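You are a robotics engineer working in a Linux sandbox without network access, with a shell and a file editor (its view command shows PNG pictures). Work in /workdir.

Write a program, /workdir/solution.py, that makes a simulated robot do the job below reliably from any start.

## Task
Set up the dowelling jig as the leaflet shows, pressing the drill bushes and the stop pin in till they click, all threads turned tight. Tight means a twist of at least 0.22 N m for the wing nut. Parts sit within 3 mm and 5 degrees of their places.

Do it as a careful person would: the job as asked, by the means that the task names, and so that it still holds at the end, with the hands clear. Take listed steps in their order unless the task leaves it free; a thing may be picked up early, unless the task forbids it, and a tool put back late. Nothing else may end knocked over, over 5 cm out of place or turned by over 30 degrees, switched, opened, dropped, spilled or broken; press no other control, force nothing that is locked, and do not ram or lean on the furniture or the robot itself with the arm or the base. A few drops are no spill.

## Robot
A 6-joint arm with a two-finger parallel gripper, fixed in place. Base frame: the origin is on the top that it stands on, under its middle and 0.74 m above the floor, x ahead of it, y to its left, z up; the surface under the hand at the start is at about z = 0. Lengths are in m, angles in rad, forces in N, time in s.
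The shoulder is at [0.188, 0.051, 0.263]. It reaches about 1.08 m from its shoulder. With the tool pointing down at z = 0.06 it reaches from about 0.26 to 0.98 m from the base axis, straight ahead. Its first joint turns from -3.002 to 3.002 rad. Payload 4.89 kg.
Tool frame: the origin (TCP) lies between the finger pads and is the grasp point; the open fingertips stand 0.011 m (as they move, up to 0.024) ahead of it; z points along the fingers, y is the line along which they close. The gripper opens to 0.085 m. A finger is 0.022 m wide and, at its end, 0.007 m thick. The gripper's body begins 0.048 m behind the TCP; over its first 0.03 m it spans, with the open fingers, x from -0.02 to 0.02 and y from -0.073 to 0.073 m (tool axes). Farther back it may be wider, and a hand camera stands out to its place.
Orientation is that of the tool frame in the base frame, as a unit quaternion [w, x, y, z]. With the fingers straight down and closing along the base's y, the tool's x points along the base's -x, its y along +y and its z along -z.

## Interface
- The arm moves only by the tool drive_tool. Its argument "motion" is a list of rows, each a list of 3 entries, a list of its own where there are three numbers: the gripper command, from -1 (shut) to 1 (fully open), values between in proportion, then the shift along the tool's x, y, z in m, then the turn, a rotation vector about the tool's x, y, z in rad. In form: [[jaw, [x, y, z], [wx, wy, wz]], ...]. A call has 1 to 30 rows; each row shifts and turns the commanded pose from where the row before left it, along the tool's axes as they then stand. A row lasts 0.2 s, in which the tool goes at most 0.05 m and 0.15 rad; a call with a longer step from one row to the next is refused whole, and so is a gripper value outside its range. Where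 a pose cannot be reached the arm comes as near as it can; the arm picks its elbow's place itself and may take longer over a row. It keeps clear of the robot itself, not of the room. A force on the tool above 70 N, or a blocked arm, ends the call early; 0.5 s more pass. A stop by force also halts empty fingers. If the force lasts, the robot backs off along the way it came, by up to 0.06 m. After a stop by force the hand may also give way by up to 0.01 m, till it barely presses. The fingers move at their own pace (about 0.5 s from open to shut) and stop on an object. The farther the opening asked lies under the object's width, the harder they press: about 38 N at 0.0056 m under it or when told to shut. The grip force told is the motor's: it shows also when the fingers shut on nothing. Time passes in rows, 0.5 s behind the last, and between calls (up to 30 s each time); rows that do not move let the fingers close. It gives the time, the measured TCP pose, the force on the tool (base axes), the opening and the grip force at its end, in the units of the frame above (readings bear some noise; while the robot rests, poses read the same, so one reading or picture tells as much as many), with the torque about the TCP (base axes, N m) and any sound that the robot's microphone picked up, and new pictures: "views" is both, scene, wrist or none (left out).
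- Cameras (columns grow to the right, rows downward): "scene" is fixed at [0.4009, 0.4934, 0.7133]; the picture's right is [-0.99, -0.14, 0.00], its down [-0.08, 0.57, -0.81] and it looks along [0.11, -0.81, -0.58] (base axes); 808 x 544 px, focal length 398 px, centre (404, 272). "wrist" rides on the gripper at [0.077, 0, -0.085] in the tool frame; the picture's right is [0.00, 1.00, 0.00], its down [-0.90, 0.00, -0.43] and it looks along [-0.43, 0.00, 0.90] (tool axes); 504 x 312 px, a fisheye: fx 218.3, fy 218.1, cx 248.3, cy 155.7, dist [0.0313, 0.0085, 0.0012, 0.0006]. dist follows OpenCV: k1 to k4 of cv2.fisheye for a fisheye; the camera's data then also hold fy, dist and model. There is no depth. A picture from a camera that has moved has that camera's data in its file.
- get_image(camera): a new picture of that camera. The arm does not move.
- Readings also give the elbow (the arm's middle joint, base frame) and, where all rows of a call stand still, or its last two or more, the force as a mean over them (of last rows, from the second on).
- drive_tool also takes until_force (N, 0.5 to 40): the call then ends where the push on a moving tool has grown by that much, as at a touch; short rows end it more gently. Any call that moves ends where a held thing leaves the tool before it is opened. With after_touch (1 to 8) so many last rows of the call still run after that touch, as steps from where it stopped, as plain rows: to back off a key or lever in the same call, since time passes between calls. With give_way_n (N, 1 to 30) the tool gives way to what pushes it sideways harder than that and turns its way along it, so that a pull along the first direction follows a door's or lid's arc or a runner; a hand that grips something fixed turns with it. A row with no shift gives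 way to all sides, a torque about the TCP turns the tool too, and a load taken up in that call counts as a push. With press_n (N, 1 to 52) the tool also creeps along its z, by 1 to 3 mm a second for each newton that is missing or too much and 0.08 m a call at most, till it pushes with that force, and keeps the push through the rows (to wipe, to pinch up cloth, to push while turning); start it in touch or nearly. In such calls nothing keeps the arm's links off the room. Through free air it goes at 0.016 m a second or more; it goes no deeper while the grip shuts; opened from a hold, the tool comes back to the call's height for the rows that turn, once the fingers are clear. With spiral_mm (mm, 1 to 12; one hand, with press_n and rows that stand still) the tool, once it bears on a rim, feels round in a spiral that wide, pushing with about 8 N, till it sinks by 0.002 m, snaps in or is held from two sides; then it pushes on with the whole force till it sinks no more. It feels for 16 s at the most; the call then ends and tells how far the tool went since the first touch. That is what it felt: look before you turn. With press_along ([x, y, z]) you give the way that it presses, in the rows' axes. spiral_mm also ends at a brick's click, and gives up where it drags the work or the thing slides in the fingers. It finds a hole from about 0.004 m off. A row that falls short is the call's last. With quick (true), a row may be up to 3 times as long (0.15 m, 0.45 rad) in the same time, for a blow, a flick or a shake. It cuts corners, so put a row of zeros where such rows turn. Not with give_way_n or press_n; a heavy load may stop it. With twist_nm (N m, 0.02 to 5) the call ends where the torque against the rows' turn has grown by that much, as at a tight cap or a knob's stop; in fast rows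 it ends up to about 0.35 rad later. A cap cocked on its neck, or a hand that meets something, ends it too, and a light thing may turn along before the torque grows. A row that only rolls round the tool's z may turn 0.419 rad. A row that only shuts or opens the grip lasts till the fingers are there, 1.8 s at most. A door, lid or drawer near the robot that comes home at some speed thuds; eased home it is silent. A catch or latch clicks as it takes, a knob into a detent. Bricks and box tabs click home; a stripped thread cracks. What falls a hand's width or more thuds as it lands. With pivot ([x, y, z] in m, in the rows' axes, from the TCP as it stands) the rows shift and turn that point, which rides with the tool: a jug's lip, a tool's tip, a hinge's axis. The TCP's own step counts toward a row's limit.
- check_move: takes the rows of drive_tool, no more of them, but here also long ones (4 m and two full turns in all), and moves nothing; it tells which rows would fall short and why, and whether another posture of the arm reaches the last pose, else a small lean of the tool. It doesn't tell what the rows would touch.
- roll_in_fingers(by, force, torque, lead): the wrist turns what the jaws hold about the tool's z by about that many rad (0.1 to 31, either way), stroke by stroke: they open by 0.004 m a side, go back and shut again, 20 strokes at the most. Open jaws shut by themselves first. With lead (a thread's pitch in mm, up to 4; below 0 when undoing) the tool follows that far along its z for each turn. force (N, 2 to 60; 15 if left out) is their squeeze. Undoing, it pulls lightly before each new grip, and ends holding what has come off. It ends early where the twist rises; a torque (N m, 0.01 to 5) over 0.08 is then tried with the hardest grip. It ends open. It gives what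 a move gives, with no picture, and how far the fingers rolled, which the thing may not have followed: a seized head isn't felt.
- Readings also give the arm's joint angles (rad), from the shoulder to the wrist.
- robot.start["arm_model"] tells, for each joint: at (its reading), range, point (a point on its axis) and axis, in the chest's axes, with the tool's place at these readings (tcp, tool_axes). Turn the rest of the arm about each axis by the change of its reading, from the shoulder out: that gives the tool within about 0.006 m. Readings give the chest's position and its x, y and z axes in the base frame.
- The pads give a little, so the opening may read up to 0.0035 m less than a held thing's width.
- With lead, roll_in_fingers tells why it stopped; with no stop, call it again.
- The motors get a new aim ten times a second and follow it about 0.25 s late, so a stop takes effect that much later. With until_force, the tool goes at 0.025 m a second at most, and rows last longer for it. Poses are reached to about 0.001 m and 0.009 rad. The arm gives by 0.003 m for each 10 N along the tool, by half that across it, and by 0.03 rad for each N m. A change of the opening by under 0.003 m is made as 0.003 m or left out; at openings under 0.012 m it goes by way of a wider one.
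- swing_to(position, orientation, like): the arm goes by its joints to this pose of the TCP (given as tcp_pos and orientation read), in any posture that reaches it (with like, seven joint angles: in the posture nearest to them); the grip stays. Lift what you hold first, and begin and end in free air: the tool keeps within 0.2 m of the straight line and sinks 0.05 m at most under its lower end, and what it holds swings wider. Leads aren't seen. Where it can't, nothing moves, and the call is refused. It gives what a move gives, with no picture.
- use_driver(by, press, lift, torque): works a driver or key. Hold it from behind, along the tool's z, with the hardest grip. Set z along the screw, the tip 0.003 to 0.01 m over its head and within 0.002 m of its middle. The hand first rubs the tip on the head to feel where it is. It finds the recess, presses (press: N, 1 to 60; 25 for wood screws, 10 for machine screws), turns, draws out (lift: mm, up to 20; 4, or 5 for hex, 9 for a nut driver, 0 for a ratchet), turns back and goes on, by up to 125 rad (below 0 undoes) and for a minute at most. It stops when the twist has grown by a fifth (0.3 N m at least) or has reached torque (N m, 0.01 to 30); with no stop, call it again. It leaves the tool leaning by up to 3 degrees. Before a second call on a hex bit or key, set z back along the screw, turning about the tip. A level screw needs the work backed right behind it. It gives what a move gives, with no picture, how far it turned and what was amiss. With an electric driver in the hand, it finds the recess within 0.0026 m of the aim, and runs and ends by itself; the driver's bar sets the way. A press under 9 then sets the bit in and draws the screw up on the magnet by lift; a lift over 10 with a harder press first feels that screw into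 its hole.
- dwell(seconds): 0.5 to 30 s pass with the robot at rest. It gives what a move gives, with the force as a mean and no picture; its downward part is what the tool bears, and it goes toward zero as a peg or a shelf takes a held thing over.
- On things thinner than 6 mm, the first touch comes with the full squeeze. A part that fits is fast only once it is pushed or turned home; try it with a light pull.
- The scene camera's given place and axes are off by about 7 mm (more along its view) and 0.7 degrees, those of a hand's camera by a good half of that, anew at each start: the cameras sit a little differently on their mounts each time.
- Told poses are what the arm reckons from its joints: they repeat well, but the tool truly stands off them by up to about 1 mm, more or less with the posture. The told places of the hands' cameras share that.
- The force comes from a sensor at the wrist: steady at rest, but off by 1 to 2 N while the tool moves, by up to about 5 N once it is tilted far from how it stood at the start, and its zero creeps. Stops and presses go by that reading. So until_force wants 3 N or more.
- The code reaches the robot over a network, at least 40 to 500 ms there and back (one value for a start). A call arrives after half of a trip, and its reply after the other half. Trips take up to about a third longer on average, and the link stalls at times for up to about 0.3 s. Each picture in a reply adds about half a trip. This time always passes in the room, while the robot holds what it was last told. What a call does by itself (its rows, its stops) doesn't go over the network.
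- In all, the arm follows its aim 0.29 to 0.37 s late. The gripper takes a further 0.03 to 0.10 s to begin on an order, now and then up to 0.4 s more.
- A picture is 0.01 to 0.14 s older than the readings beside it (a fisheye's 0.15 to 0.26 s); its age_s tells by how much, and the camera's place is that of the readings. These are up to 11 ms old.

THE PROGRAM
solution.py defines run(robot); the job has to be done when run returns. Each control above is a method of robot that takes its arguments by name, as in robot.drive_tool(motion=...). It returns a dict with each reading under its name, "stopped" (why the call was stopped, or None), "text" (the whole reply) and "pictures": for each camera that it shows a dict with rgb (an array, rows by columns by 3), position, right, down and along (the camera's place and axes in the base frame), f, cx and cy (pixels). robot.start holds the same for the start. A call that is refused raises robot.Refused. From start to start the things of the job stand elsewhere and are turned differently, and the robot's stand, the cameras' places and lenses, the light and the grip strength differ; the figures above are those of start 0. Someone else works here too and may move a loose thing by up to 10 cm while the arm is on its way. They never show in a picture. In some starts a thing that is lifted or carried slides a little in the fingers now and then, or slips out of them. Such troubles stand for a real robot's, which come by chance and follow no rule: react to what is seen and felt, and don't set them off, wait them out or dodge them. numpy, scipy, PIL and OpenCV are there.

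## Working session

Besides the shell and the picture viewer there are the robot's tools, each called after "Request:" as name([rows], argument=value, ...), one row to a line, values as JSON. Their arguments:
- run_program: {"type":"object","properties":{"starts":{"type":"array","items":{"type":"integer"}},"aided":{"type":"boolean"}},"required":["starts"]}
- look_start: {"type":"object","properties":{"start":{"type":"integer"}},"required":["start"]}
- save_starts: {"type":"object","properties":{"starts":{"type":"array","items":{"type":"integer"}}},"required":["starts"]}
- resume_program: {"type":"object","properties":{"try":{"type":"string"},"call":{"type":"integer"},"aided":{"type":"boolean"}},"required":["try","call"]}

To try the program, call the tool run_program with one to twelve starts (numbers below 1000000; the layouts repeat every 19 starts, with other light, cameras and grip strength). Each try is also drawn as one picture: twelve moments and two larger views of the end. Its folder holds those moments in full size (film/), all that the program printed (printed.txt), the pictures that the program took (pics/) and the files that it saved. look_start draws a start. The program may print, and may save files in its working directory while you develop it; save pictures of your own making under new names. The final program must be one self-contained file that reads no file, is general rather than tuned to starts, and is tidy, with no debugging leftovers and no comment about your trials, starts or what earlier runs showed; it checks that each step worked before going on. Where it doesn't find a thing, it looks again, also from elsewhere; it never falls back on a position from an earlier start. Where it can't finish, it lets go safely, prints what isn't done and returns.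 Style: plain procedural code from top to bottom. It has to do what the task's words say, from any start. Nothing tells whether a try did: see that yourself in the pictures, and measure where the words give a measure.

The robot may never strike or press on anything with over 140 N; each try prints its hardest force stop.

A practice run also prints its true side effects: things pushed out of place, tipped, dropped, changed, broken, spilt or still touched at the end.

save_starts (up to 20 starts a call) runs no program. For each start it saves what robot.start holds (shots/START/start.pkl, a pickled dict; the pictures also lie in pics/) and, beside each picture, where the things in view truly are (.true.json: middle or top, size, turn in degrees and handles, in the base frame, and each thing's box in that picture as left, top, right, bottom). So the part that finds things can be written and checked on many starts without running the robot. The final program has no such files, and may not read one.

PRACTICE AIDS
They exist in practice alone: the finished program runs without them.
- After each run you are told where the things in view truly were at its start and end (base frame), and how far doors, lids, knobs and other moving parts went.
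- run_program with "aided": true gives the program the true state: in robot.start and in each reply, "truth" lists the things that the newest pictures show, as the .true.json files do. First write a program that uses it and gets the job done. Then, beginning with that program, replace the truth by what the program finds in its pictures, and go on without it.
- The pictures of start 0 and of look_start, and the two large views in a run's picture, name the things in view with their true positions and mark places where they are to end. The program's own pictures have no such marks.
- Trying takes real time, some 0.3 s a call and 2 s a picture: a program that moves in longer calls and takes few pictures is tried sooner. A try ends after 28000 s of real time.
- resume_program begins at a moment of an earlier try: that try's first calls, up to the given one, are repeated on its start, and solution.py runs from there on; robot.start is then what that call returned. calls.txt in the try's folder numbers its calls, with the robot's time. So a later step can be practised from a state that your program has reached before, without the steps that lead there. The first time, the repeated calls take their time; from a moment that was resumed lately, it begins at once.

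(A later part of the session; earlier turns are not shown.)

Request:
run_program(starts=[0,4], aided=true)

```text
start 0: the program ran to its end; ended at 822 s after 584 calls; force stops 0; side effects: none; picture: runs/014_start0/film.png
truly, at the start (base frame, m): jig riser middle [0.739, -0.314, 0.012], turned 135.0 degrees; jig riser middle [0.807, -0.18, 0.012], turned 9.0 degrees; guide bar middle [0.656, 0.046, 0.011], turned -57.0 degrees; red drill bush middle [0.497, -0.006, 0.012], turned 10.0 degrees; yellow drill bush middle [0.427, 0.005, 0.013], turned -18.0 degrees; blue drill bush middle [0.361, -0.118, 0.016], turned 166.0 degrees; stop pin middle [0.474, -0.283, 0.009], turned -37.0 degrees; wing nut middle [0.877, -0.036, 0.009], turned 55.0 degrees; wing nut middle [0.781, -0.12, 0.009], turned -139.0 degrees; jig leaflet middle [0.476, -0.444, 0.133], turned -177.0 degrees
truly, at the end (base frame, m): jig riser middle [0.659, -0.202, 0.03], turned 140.0 degrees; jig riser middle [0.44, -0.201, 0.03], turned -19.0 degrees; guide bar middle [0.549, -0.202, 0.053], turned 180.0 degrees; red drill bush middle [0.497, -0.006, 0.012], turned 10.0 degrees; yellow drill bush middle [0.427, 0.005, 0.013], turned -18.0 degrees; blue drill bush middle [0.361, -0.118, 0.016], turned 166.0 degrees; wing nut middle [0.66, -0.202, 0.075], turned 89.0 degrees; wing nut middle [0.812, -0.045, 0.008], turned -131.0 degrees
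 {} z 91.6 F [0.2, 0.7, 0.3] Tz 0.01 w 24.0 q -1.53 stopped in row 1: the held thing left the tool
 456   676s   tighten wing nut True J[-109.9   24.5   74.7] tilt 0 | err [-1.1 -0.1 -0.3] true tilt 0 dyaw 17.5 
 458   680s  fit wing nut True J[-109.9   24.5   74.7] tilt 0 | err [-1.1 -0.1 -0.3] true tilt 0 dyaw -32.2 
 458   680s  > fit wing nut
 468   690s   inspect wing nut True J[-231.2  -57.     9. ] tilt 90 | err [-1.1 -0.3  0. ] true tilt 90 dyaw -0.3 sc 0.60
 468   690s   plan_grasp wing nut direct True hold 0 tilt 45/45 open 12  
 473   698s   pick wing nut False J[-231.2  -57.     9. ] tilt 90 | err [-32.1 -75.3   1. ] true tilt 122 dyaw -8.3 sc 0.02
 478   703s   inspect wing nut False J[-231.2  -57.     9. ] tilt 90 | err [-32.1 -75.3   1. ] true tilt 122 dyaw -8.3 sc 0.04
 493   716s   candidates wing nut 1  
 503   730s   inspect wing nut True J[-262.5 -131.9    7.5] tilt 123 | err [-1.  -0.3 -0.5] true tilt 122 dyaw 0.4 sc 0.59
 503   730s   plan_grasp wing nut None  
 513   741s   inspect wing nut True J[-262.4 -131.9    7.5] tilt 123 | err [-1.2 -0.2 -0.5] true tilt 122 dyaw 0.4 sc 0.39
 513   741s   plan_grasp wing nut None  
 523   753s   inspect wing nut True J[-262.3 -132.1    7.5] tilt 123 | err [-1.2 -0.1 -0.5] true tilt 122 dyaw -0.0 sc 0.46
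 523   753s   plan_grasp wing nut None  
 533   766s   inspect wing nut True J[-262.  -131.4    7.5] tilt 123 | err [-1.6 -0.7 -0.5] true tilt 122 dyaw 0.0 sc 0.47
 533   766s   plan_grasp wing nut None  
 543   775s   inspect wing nut True J[-261.6 -131.2    7.5] tilt 123 | err [-1.9 -0.9 -0.5] true tilt 122 dyaw -1.4 sc 0.53
 543   775s   plan_grasp wing nut None  
 553   787s   inspect wing nut True J[-262.1 -131.2    7.5] tilt 123 | err [-1.4 -1.  -0.5] true tilt 122 dyaw -0.3 sc 0.61
 553   787s   plan_grasp wing nut None  
 563   798s   inspect wing nut True J[-261.9 -131.9    7.5] tilt 123 | err [-1.6 -0.3 -0.5] true tilt 122 dyaw 0.6 sc 0.61
 563   798s   plan_grasp wing nut None  
 573   809s   inspect wing nut True J[-262.3 -131.4    7.5] tilt 123 | err [-1.2 -0.7 -0.5] true tilt 122 dyaw 0.4 sc 0.57
 573   809s   plan_grasp wing nut None  
 583   820s   inspect wing nut True J[-261.9 -131.6    7.5] tilt 123 | err [-1.7 -0.6 -0.5] true tilt 122 dyaw 0.4 sc 0.64
 583   820s   plan_grasp wing nut None  
 583   820s  fit wing nut False J[-261.9 -131.6    7.5] tilt 123 | err [-1.7 -0.6 -0.5] true tilt 122 dyaw 0.4 
Not done: wing nut, red bush, yellow bush, blue bush, stop pin.
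real 724 s

start 4: the program ran to its end; ended at 748 s after 489 calls; force stops 0; side effects: none; picture: runs/014_start4/film.png
truly, at the start (base frame, m): jig riser middle [0.78, -0.33, 0.012], turned 32.0 degrees; jig riser middle [0.947, -0.365, 0.012], turned 61.0 degrees; guide bar middle [0.528, -0.169, 0.011], turned 0.0 degrees; red drill bush middle [0.362, -0.381, 0.012], turned 10.0 degrees; yellow drill bush middle [0.382, -0.025, 0.013], turned -160.0 degrees; blue drill bush middle [0.498, -0.042, 0.016], turned 159.0 degrees; stop pin middle [0.207, -0.255, 0.009], turned 76.0 degrees; wing nut middle [0.87, -0.157, 0.009], turned 48.0 degrees; wing nut middle [0.581, -0.054, 0.009], turned 142.0 degrees
truly, at the end (base frame, m): jig riser middle [0.66, -0.303, 0.03], turned 41.0 degrees; jig riser middle [0.44, -0.301, 0.03], turned 30.0 degrees; guide bar middle [0.549, -0.302, 0.053], turned 180.0 degrees; red drill bush middle [0.362, -0.381, 0.012], turned 10.0 degrees; yellow drill bush middle [0.382, -0.025, 0.013], turned -160.0 degrees; blue drill bush middle [0.498, -0.042, 0.016], turned 159.0 degrees; stop pin middle [0.207, -0.255, 0.009], turned 76.0 degrees; wing nut middle [0.607, -0.077, 0.008], turned -3.0 degrees; wing nut middle [0.66, -0.302, 0.075], turned -7.0 degrees
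t 90 | err [-0.3 -0.7  0. ] true tilt 90 dyaw -0.4 sc 0.64
 340   566s   plan_grasp wing nut direct False hold 0 tilt 0/90 open 12  
 351   584s   pick wing nut True J[-320.7 -120.6   68.8] tilt 90 | err [-0.3  0.5 -0.2] true tilt 90 dyaw -0.9 sc 0.62
 357   588s    . {'until_force': 4} z 25.8 F [-0.1, 0.7, 0.9] Tz 0.02 w 42.0 q 0.16 stopped in row 12: the force on the tool changed by as much as was asked
 360   596s   set_down wing nut None J[ -89.8 -200.2    9.1] tilt 90 | err [0.7 2.5 0.1] true tilt 90 dyaw -0.3 
 370   608s   inspect wing nut True J[ -88.3 -197.3    9. ] tilt 90 | err [-0.9 -0.3  0. ] true tilt 90 dyaw 3.3 sc 0.57
 370   608s   plan_grasp wing nut direct True hold 0 tilt 45/45 open 12  
 383   629s   pick wing nut False J[ -88.5 -197.3    9. ] tilt 90 | err [30.4 -4.3  1. ] true tilt 122 dyaw 65.6 sc 0.60
 393   638s   inspect wing nut False J[ -88.5 -197.3    9. ] tilt 90 | err [30.4 -4.3  1. ] true tilt 122 dyaw 65.6 sc 0.17
 408   652s   candidates wing nut 6  
 418   669s   inspect wing nut True J[ -57.9 -201.5    7.5] tilt 123 | err [-0.3 -0.2 -0.5] true tilt 122 dyaw 0.5 sc 0.50
 418   669s   plan_grasp wing nut None  
 428   680s   inspect wing nut True J[ -57.7 -201.5    7.5] tilt 123 | err [-0.4 -0.2 -0.5] true tilt 122 dyaw 0.4 sc 0.51
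 428   680s   plan_grasp wing nut None  
 438   691s   inspect wing nut True J[ -57.7 -201.4    7.5] tilt 123 | err [-0.5 -0.3 -0.5] true tilt 122 dyaw 0.4 sc 0.54
 438   691s   plan_grasp wing nut None  
 448   702s   inspect wing nut True J[ -57.8 -201.6    7.5] tilt 123 | err [-0.3 -0.1 -0.5] true tilt 122 dyaw 0.7 sc 0.51
 448   702s   plan_grasp wing nut None  
 458   714s   inspect wing nut True J[ -57.7 -201.5    7.5] tilt 123 | err [-0.4 -0.2 -0.5] true tilt 122 dyaw 0.8 sc 0.50
 458   714s   plan_grasp wing nut None  
 468   724s   inspect wing nut True J[ -57.5 -201.4    7.5] tilt 123 | err [-0.7 -0.3 -0.5] true tilt 122 dyaw 0.9 sc 0.41
 468   724s   plan_grasp wing nut None  
 478   735s   inspect wing nut True J[ -57.6 -201.6    7.5] tilt 123 | err [-0.5 -0.1 -0.5] true tilt 122 dyaw -0.1 sc 0.45
 478   735s   plan_grasp wing nut None  
 488   746s   inspect wing nut True J[ -57.7 -201.5    7.5] tilt 123 | err [-0.4 -0.2 -0.5] true tilt 122 dyaw 0.7 sc 0.39
 488   746s   plan_grasp wing nut None  
 488   746s  fit wing nut False J[ -57.7 -201.5    7.5] tilt 123 | err [-0.4 -0.2 -0.5] true tilt 122 dyaw 0.7 
Not done: wing nut, red bush, yellow bush, blue bush, stop pin.
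real 685 s
```

```bash
cd /workdir; ls; cat build.sh; wc -l src/* tmp/dev.py
```

```text
build.sh
pics
runs
shots
solution.py
src
start0
tmp
src/f_parts.py: contour matcher (search/refine/hints) works offline on all 19 layouts (tmp/t_fit.py, t_sur.py); false nuts at leaflet corners.
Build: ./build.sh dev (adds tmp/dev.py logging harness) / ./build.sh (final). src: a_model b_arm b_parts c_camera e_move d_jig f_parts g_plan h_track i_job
#!/bin/sh
cd /workdir
cat src/a_model.py src/b_arm.py src/b_parts.py src/c_camera.py src/e_move.py src/d_jig.py src/f_parts.py src/g_plan.py src/h_track.py src/i_job.py > solution.py
[ "$1" = dev ] && cat tmp/dev.py $2 >> solution.py
python3 -c "exec(compile(open('solution.py').read(),'s','exec'),{})" && wc -l solution.py
  138 src/a_model.py
  118 src/b_arm.py
  103 src/b_parts.py
   47 src/c_camera.py
  148 src/d_jig.py
  193 src/e_move.py
  151 src/f_parts.py
   82 src/g_plan.py
  135 src/h_track.py
  287 src/i_job.py
   76 tmp/dev.py
 1478 total
```

```bash
cd /workdir; cat src/a_model.py src/b_arm.py src/b_parts.py
```

```text
"""Set up the dowelling jig: risers, guide bar, wing nuts, drill bushes, stop pin.

Poses are 4 x 4 matrices in the robot's base frame; lengths are in metres.
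A part's own frame has its origin at the middle of its foot and z along its axis.
The jig's frame lies on the bench amid the plate's four screws, with y toward the fence.
"""
from types import SimpleNamespace

import cv2
import numpy as np
from scipy.optimize import least_squares
from scipy.spatial.transform import Rotation

X, Y, Z = np.eye(3)
DOWN = np.diag([-1.0, 1.0, -1.0])
BENCH, WOOD, WALNUT, PAPER = (90, 65, 45), (165, 125, 85), (105, 70, 50), (200, 190, 180)
STEEL, BLACK, BORE = (175, 165, 150), (50, 45, 40), (8, 5, 3)
RED, YELLOW, BLUE = (165, 55, 42), (195, 155, 42), (70, 95, 140)


# ---------------------------------------------------------------- frames and solids

def frame(origin=(0, 0, 0), axes=np.eye(3)):
    """A pose, or a stack of poses, from origins and axes."""
    origin, axes = np.asarray(origin, float), np.asarray(axes, float)
    pose = np.zeros(np.broadcast_shapes(origin.shape[:-1], axes.shape[:-2]) + (4, 4))
    pose[..., :3, :3], pose[..., :3, 3], pose[..., 3, 3] = axes, origin, 1
    return pose


def turn(vector):
    """Rotation matrices from rotation vectors."""
    vector = np.asarray(vector, float)
    return Rotation.from_rotvec(vector.reshape(-1, 3)).as_matrix().reshape(vector.shape + (3,))


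def about(axis, angle):
    return turn(np.asarray(angle, float)[..., None] * axis)


def inverse(pose):
    return np.linalg.inv(pose)


def apply(pose, points):
    return np.asarray(points, float) @ np.swapaxes(pose[..., :3, :3], -1, -2) + pose[..., None, :3, 3]


def spot(pose, point):
    return pose[..., :3, :3] @ np.asarray(point, float) + pose[..., :3, 3]


def shifted(pose, shift):
    return frame(shift) @ pose


def first(entry):
    return entry[0]


def unit(vector):
    return vector / (np.linalg.norm(vector, axis=-1, keepdims=True) + 1e-12)


def angle_between(a, b):
    return Rotation.from_matrix(a[:3, :3].T @ b[:3, :3]).magnitude()


def yaw_of(pose):
    return np.arctan2(pose[..., 1, 0], pose[..., 0, 0])


def prism(outline, low, high, pose=np.eye(4), colour=BLACK):
    """A convex solid: an anticlockwise outline drawn out along z. Its faces are (normal, offset)."""
    outline = np.asarray(outline, float)
    side = unit(np.roll(outline, -1, 0) - outline)
    normals = np.vstack([np.c_[side[:, 1], -side[:, 0], np.zeros(len(side))], -Z, Z])
    offsets = np.r_[(normals[:-2, :2] * outline).sum(1), -low, high]
    corners = np.vstack([np.c_[outline, np.full(len(outline), z)] for z in (low, high)])
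    return moved(SimpleNamespace(corners=corners, normals=normals, offsets=offsets, colour=colour), pose)


def moved(solid, pose):
    normals = solid.normals @ pose[:3, :3].T
    return SimpleNamespace(corners=apply(pose, solid.corners), normals=normals,
                           offsets=solid.offsets + normals @ pose[:3, 3], colour=solid.colour)


def box(x0, x1, y0, y1, low, high, colour=BLACK):
    return prism([(x0, y0), (x1, y0), (x1, y1), (x0, y1)], low, high, colour=colour)


def cylinder(diameter, low, high, at=(0, 0), colour=BLACK, sides=24):
    angles = np.arange(sides) * 2 * np.pi / sides
    return prism(np.c_[np.cos(angles), np.sin(angles)] * diameter / 2 + at, low, high, colour=colour)


def gap_to(solid, points):
    """Distance of points from a solid: exact before its faces, on the short side at its edges."""
    return (points @ solid.normals.T - solid.offsets).max(-1)


def first_hit(eye, points, solids):
    """Where rays from the eye through points first meet a solid: its number (or -1), the share of the way, the normal."""
    rays = points - eye
    number, share, normal = np.full(len(rays), -1), np.full(len(rays), np.inf), np.tile(Z, (len(rays), 1))
    for index, solid in enumerate(solids):
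        rate = rays @ solid.normals.T
        cross = (solid.offsets - solid.normals @ eye) / np.where(np.abs(rate) < 1e-12, 1e-12, rate)
        entering = np.where(rate < 0, cross, 0)
        enter = entering.max(1)
        hit = (enter > 0) & (enter < share) & (enter < np.where(rate >= 0, cross, np.inf).min(1))
        number[hit], share[hit], normal[hit] = index, enter[hit], solid.normals[entering[hit].argmax(1)]
    return number, share, normal


def hidden(eye, points, solids):
    return first_hit(eye, np.reshape(points, (-1, 3)), solids)[1] < 0.995


# ---------------------------------------------------------------- the things of the job

PLATE_TOP, FENCE_TOP, BLOCK_TOP, STUD_TOP = 0.018, 0.038, 0.024, 0.078
RISER_TOP, BAR_TOP = 0.042, 0.064
STUD_X, STUD_Y, BUSH_X = 0.110, 0.024, 0.048
PIN_HOLE = (-0.060, -0.033)
PLATE_MARKS = [(x, y, 0.003) for x in (-0.145, 0.145) for y in (-0.048, 0.048)] + [PIN_HOLE + (0.011,)]
PLATE = box(-0.16, 0.16, -0.063, 0.08, 0, PLATE_TOP, WOOD)
PLATE_FACE = box(-0.16, 0.16, -0.0625, 0.0625, 0, PLATE_TOP)
FENCE = box(-0.16, 0.16, 0.062, 0.08, 0, FENCE_TOP, WOOD)
STUDS = [cylinder(0.008, PLATE_TOP, STUD_TOP, (x, STUD_Y), STEEL, 8) for x in (-STUD_X, STUD_X)]
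BLOCK = box(-0.055, 0.055, -0.055, 0.055, 0, BLOCK_TOP, WOOD)
SIDEWAYS = frame(axes=np.array([Y, Z, X]).T)
LEAFLET_WIDTH, LEAFLET_LEAN, LEAFLET_TOP, LEAFLET_DEPTH = 0.42, 0.134, 0.265, 0.193
LEAFLET = prism([(0, 0), (LEAFLET_DEPTH, 0), (LEAFLET_LEAN, LEAFLET_TOP)],
                -LEAFLET_WIDTH / 2, LEAFLET_WIDTH / 2, SIDEWAYS, PAPER)


# ---------------------------------------------------------------- the arm's model

SHOULDER = np.array([0.06, 0.0, 0.263])
UPPER_ARM, FOREARM, WRIST_LINK, TOOL_LENGTH, SIDE_OFFSET = 0.425, 0.392, 0.100, 0.242, 0.134
UPPER_BALLS = 8
TOOL_AT_ZERO = np.array([-X, Z, Y]).T
FULL_OPENING, PAD_HALF, PAD_LENGTH = 0.085, 0.011, 0.0375
PLINTH = box(-0.13, 0.155, -0.22, 0.135, 0, 0.103)
ROBOT_BODY = [cylinder(0.19, 0, 0.35, SHOULDER[:2], sides=12), cylinder(0.1, 0, 1.2, (-0.09, -0.18), sides=8)]


def joints_for(tool):
    """Joint angles, elbow up, for tool poses; not-a-number out of reach."""
    with np.errstate(invalid="ignore"):
        wrist = tool[..., :3, 3] - TOOL_LENGTH * tool[..., :3, 2] - SHOULDER
        radius = np.hypot(wrist[..., 0], wrist[..., 1])
        pan = np.arctan2(wrist[..., 1], wrist[..., 0]) - np.arcsin(np.minimum(SIDE_OFFSET / radius, 1))
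        rest = about(Z, -pan) @ tool[..., :3, :3] @ TOOL_AT_ZERO.T
        pitch = np.arctan2(-rest[..., 0, 1], -rest[..., 2, 1])
        out = np.sqrt(radius ** 2 - SIDE_OFFSET ** 2) - WRIST_LINK * np.cos(pitch)
        up = wrist[..., 2] + WRIST_LINK * np.sin(pitch)
        elbow = np.arccos((out ** 2 + up ** 2 - UPPER_ARM ** 2 - FOREARM ** 2) / (2 * UPPER_ARM * FOREARM))
        lift = np.arctan2(out, up) - np.arctan2(FOREARM * np.sin(elbow), UPPER_ARM + FOREARM * np.cos(elbow))
        return np.stack([pan, lift, elbow, lift + elbow - pitch, np.arccos(np.clip(rest[..., 1, 1], -1, 1)),
                         np.arctan2(-rest[..., 1, 0], rest[..., 1, 2])], -1)


def tool_axes(joints):
    pan, lift, elbow, bend, swing, roll = np.moveaxis(joints, -1, 0)
    return about(Z, pan) @ about(Y, lift + elbow - bend) @ about(X, -swing) @ about(Y, roll) @ TOOL_AT_ZERO


def joint_room(job, joints):
    """How far the joints stay from their ends, from a stretched elbow and from a folded wrist."""
    room = np.minimum(joints - job.limits[:, 0], job.limits[:, 1] - joints).min(-1)
    room = np.minimum(room, np.minimum(joints[..., 2] - 0.2, np.sin(joints[..., 4]) - 0.35))
    return np.nan_to_num(room - 0.06, nan=-1.0)


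def tip_reach(opening):
    """How far the fingertips stand ahead of the TCP."""
    return np.interp(opening, [0, 0.025, 0.04, 0.06, 0.085], [0.0238, 0.0237, 0.0223, 0.0188, 0.0107])


def hand_solids(opening):
    """What the fingers hide from the wrist camera, in the tool frame."""
    tip, inner = tip_reach(opening), opening / 2
    solids = [cylinder(0.076, -0.14, -0.066, sides=12)]
    for pose in (np.eye(4), frame(axes=about(Z, np.pi))):
        link = [(inner + 0.001, tip - 0.036), (0.004, -0.08), (0.04, -0.11), (0.072, -0.085), (0.072, -0.05),
                (inner + 0.034, tip - 0.043), (inner + 0.01, tip - 0.026)]
        solids += [moved(box(-PAD_HALF, PAD_HALF, inner, inner + 0.0075, tip - PAD_LENGTH, tip), pose),
                   prism(cv2.convexHull(np.float32(link))[:, 0], -0.016, 0.016, pose @ SIDEWAYS)]
    return solids


def hand_balls(opening):
    """Balls (x, y, z, radius) that fill the hand and its camera, in the tool frame."""
    tip, inner = tip_reach(opening), opening / 2
    finger = [(x, inner + y, tip, 0) for x in (-PAD_HALF, 0, PAD_HALF) for y in (0, 0.007)]
    finger += [(x, inner + 0.0037, tip - back, 0.0038) for x in (-0.0075, 0, 0.0075)
               for back in (0.004, 0.011, 0.018, 0.025)]
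    finger += [(x, inner + y, tip - back, radius) for x in (-0.007, 0.007)
               for y, back, radius in ((0.008, 0.034, 0.007), (0.016, 0.042, 0.009), (0.023, 0.052, 0.010))]
    finger += [(0, inner + 0.01, tip - 0.06, 0.019), (0, 0.052, -0.068, 0.02)]
    body = [(0, 0, -0.075, 0.027), (0, 0, -0.1, 0.042), (0, 0, -0.135, 0.044), (0, 0, -0.17, 0.046),
            (0.081, 0, -0.094, 0.027), (0.055, 0, -0.11, 0.016),
            (-0.034, 0, -0.095, 0.027), (-0.034, 0, -0.125, 0.027)]
    return np.array(finger + [(x, -y, z, r) for x, y, z, r in finger] + body)


def arm_balls(tool, joints):
    """Centres and radii of balls along the arm: the wrist's, the forearm's and last the upper arm's."""
    pan, lift, elbow = joints[..., 0], joints[..., 1], joints[..., 2]
    ahead = np.stack([np.cos(pan), np.sin(pan), 0 * pan], -1)
    side = np.cross(Z, ahead)
    upper = UPPER_ARM * (ahead * np.sin(lift)[..., None] + Z * np.cos(lift)[..., None])
    fore = FOREARM * (ahead * np.sin(lift + elbow)[..., None] + Z * np.cos(lift + elbow)[..., None])
    inner = SHOULDER + upper + fore
    last = tool[..., :3, 3] - TOOL_LENGTH * tool[..., :3, 2]
    middle = inner + SIDE_OFFSET * side
    balls = [(last + 0.04 * tool[..., :3, 2], 0.046), (last - 0.02 * tool[..., :3, 2], 0.05), (last, 0.055),
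             (middle - 0.25 * (last - middle), 0.05), (middle, 0.055), ((inner + middle) / 2, 0.048), (inner, 0.058)]
    balls += [(SHOULDER + upper + k * fore, 0.055) for k in (0, 0.2, 0.4, 0.6, 0.8)]
    balls += [(SHOULDER + 0.138 * side + k * upper, 0.055) for k in np.linspace(0, 1, UPPER_BALLS)]
    return np.stack([centre for centre, _ in balls], -2), np.array([radius for _, radius in balls])


def clearance(job, tools, opening, solids, load=np.zeros((0, 3))):
    """Room left round the robot and its load (points) at each tool pose; below zero where it touches or cannot go.

    The fingertips may come close to the bench; the hand and the arm, known less exactly, count with a margin.
    """
    joints = joints_for(tools)
    room = joint_room(job, joints)
    able = room > 0
    if not able.any():
        return room
    balls = np.vstack([np.c_[load, np.zeros(len(load))], hand_balls(opening)])
    arm, arm_radii = arm_balls(tools[able], joints[able])
    centres = np.concatenate([apply(tools[able], balls[:, :3]), arm], 1)
    radii = np.r_[balls[:, 3], arm_radii]
    radii = radii + np.where(radii > 0.025, 0.006, 0)
    gaps = np.where((centres[..., 2] - radii)[:, len(load):].min(1) < 0.0012, -1.0, 0.05)
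    for solid in solids:
        near = ((centres + radii[:, None] > solid.corners.min(0) - 0.02)
                & (centres - radii[:, None] < solid.corners.max(0) + 0.02)).all(-1)
        near[:, -UPPER_BALLS:] &= solid.corners[:, 2].max() > 0.3
        rows, columns = np.nonzero(near)
        np.minimum.at(gaps, rows, gap_to(solid, centres[near]) - radii[columns])
    for solid in ROBOT_BODY:
        gaps = np.minimum(gaps, (gap_to(solid, centres[:, :-UPPER_BALLS]) - radii[:-UPPER_BALLS]).min(1))
    outer = np.r_[np.nonzero(balls[:, 3] > 0.019)[0], len(balls) + np.arange(5)]
    apart = np.linalg.norm(centres[:, outer, None] - arm[:, None, -UPPER_BALLS:], axis=-1) - radii[outer, None]
    room[able] = np.minimum(gaps, apart.min((1, 2)) - 0.075)
    return room


# ---------------------------------------------------------------- the loose parts' models

UPRIGHT, LYING, UPSIDE_DOWN = about(X, [0, np.pi / 2, np.pi])
ANY_YAW = frame(axes=about(Z, np.arange(24) * np.pi / 12))
BUSHES = [("red", RED, -BUSH_X, 0.012), ("yellow", YELLOW, 0, 0.014), ("blue", BLUE, BUSH_X, 0.016)]
WING = [(0.0075, 0.0015), (0.0115, 0.0015), (0.021, 0.0115), (0.021, 0.021), (0.015, 0.022), (0.0075, 0.0115)]


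def edges_of(solids, spacing):
    """Points along the edges of solids, as columns: point, direction, the two faces' normals, the solid's number."""
    rows = []
    for number, solid in enumerate(solids):
        sides = len(solid.corners) // 2
        for i in range(sides):
            after = (i + 1) % sides
            for a, b, faces in ((i, after, [i, sides]), (i + sides, after + sides, [i, sides + 1]),
                                (after, after + sides, [i, after])):
                run = solid.corners[b] - solid.corners[a]
                count = int(np.ceil(np.linalg.norm(run) / spacing)) if np.linalg.norm(run) > 0.0005 else 0
                rows += [np.r_[solid.corners[a] + run * (k + 0.5) / count, run / count,
                               solid.normals[faces].ravel(), number] for k in range(count)]
    return np.array(rows)


def new_hold(closing, width, start, end, cost=0.0, square=True):
    """Tool poses, in a part's frame, whose pads cover some of the line from start to end, and what each costs.

    The fingers close along `closing` down to `width`. Only a square hold sets the part true enough to fit it.
    """
    start, end = np.array(start, float), np.array(end, float)
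    pointing = unit(start - end)
    axes = np.array([np.cross(closing, pointing), closing, pointing]).T
    lean, aside, depth = (value.ravel() for value in np.meshgrid(
        np.arange(24) * np.pi / 12, np.arange(-4, 5) * 0.003, np.arange(3, 22, 2) * 0.001))
    tip = tip_reach(width)
    tools = frame((start + end) / 2, about(closing, lean) @ axes) @ frame(np.c_[aside, 0 * aside, depth - tip])
    x, _, z = np.moveaxis(apply(inverse(tools), np.linspace(start, end, 15)), -1, 0)
    length = np.linalg.norm(end - start)
    bite = length * np.clip(np.minimum(PAD_HALF - np.abs(x), tip - z) / 0.004, 0, 1).mean(1)
    costs = cost + 1.5 * np.maximum(1 - bite / min(length, 0.014), 0) + 5 * np.abs(aside)
    good = bite > min(0.005, 0.7 * length)
    return SimpleNamespace(tools=tools[good], costs=costs[good], width=width, square=square)


def new_kind(name, solids, paint, rests, signs, holds, alike=ANY_YAW, shank=0.0, spacing=0.004):
    """A kind of part: its solids and the discs painted on them, the ways (axes) it can rest on a flat top, the
    blobs (colour, radius, height) by which it catches the eye, its holds, and the turns that leave it the same."""
    hull = np.vstack([solid.corners for solid in solids])
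    middle = (hull.min(0) + hull.max(0)) / 2
    rests = [frame(-Z * (hull @ axes[2]).min() - (axes @ middle) * (1, 1, 0), axes) for axes in rests]
    return SimpleNamespace(name=name, solids=solids, looks=solids + paint, middle=middle, rests=rests, signs=signs,
                           holds=holds, alike=alike, shank=shank, edges=edges_of(solids + paint, spacing),
                           hull=edges_of(solids, 0.015)[:, :3], radius=np.linalg.norm(hull - middle, axis=1).max(),
                           height=hull[:, 2].max())


def bore(diameter, height, at=(0, 0)):
    return [cylinder(diameter, z - 0.0002, z + 0.0002, at, BORE, 12) for z in (0, height)]


def odd_holds(solids):
    """Holds by the ends or over the corners, for getting a lying part out of a narrow place."""
    outline = np.vstack([solid.corners[np.abs(solid.corners[:, 1]) < 0.002] for solid in solids]) * (1, 0, 1)
    holds = []
    for closing in about(Y, -np.arange(1, 8) * np.pi / 8) @ X:
        reach, across = outline @ closing, np.cross(Y, closing)
        low, high = (outline[np.abs(reach - end) < 0.0003].mean(0) for end in (reach.min(), reach.max()))
        half = max(abs((high - low) @ across) / 2, 0.003)
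        holds.append(new_hold(closing, np.ptp(reach), (low + high) / 2 - half * across,
                              (low + high) / 2 + half * across, 0.6 + 100 * half, False))
    return holds


def plug_kind(name, colour, shank, head, hollow, signs):
    """A part with a steel shank under a wider head; each is given as (diameter, length)."""
    height = shank[1] + head[1]
    solids = [cylinder(shank[0], 0, shank[1], colour=STEEL), cylinder(head[0], shank[1], height, colour=colour)]
    tipped = about(X, np.arctan2(shank[1], (head[0] - shank[0]) / 2))
    holds = [new_hold(X, head[0], Z * shank[1], Z * height)] + odd_holds(solids)
    return new_kind(name, solids, bore(hollow, height) if hollow else [], [LYING, UPRIGHT, UPSIDE_DOWN, tipped],
                    signs, holds, shank=shank[1])


RISER = new_kind("riser", [cylinder(0.028, 0, 0.024, colour=WALNUT)], bore(0.009, 0.024), [UPRIGHT, LYING],
                 [(BORE, 0.004, 0.024), (BORE, 0.012, 0.012)], [new_hold(X, 0.028, 0 * Z, 0.024 * Z)],
                 np.vstack([ANY_YAW, ANY_YAW @ frame(0.024 * Z, UPSIDE_DOWN)]))
BAR = new_kind("guide bar", [box(-0.13, 0.13, -0.018, 0.018, 0, 0.022, WOOD)],
               [cylinder(shank + 0.017, 0.0219, 0.0221, (x, 0), colour, 16) for _, colour, x, shank in BUSHES]
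               + sum([bore(shank + 0.0006, 0.022, (x, 0)) for _, _, x, shank in BUSHES], [])
               + bore(0.0094, 0.022, (-STUD_X, 0)) + bore(0.0094, 0.022, (STUD_X, 0)),
               [UPRIGHT, LYING, UPSIDE_DOWN, LYING.T], [(YELLOW, 0.015, 0.022)],
               [new_hold(side * Y, 0.036, (x, 0, 0), (x, 0, 0.022), 12 * abs(x))
                for x in (0, -0.025, 0.025, -0.05, 0.05) for side in (1, -1)], ANY_YAW[:1], spacing=0.012)
NUT_SOLIDS = [cylinder(0.018, 0, 0.011, colour=STEEL)]
NUT_SOLIDS += [prism(WING, -0.0015, 0.0015, frame(axes=about(Z, a) @ LYING), STEEL) for a in (0, np.pi)]
NUT = new_kind("wing nut", NUT_SOLIDS, bore(0.008, 0.011), [LYING, UPRIGHT, UPSIDE_DOWN, about(X, 2.15)],
               [(STEEL, 0.014, 0.009)], [new_hold(X, 0.042, 0.0115 * Z, 0.021 * Z)] + odd_holds(NUT_SOLIDS),
               ANY_YAW[::12])
PIN = plug_kind("stop pin", BLACK, (0.01, 0.014), (0.018, 0.024), 0, [(STEEL, 0.005, 0.009), (BLACK, 0.009, 0.012)])
BUSH_KINDS = [plug_kind(name + " bush", colour, (shank, 0.02), (shank + 0.012, 0.012), shank - 0.006,
                        [(colour, 0.011, 0.02)]) for name, colour, _, shank in BUSHES]
```

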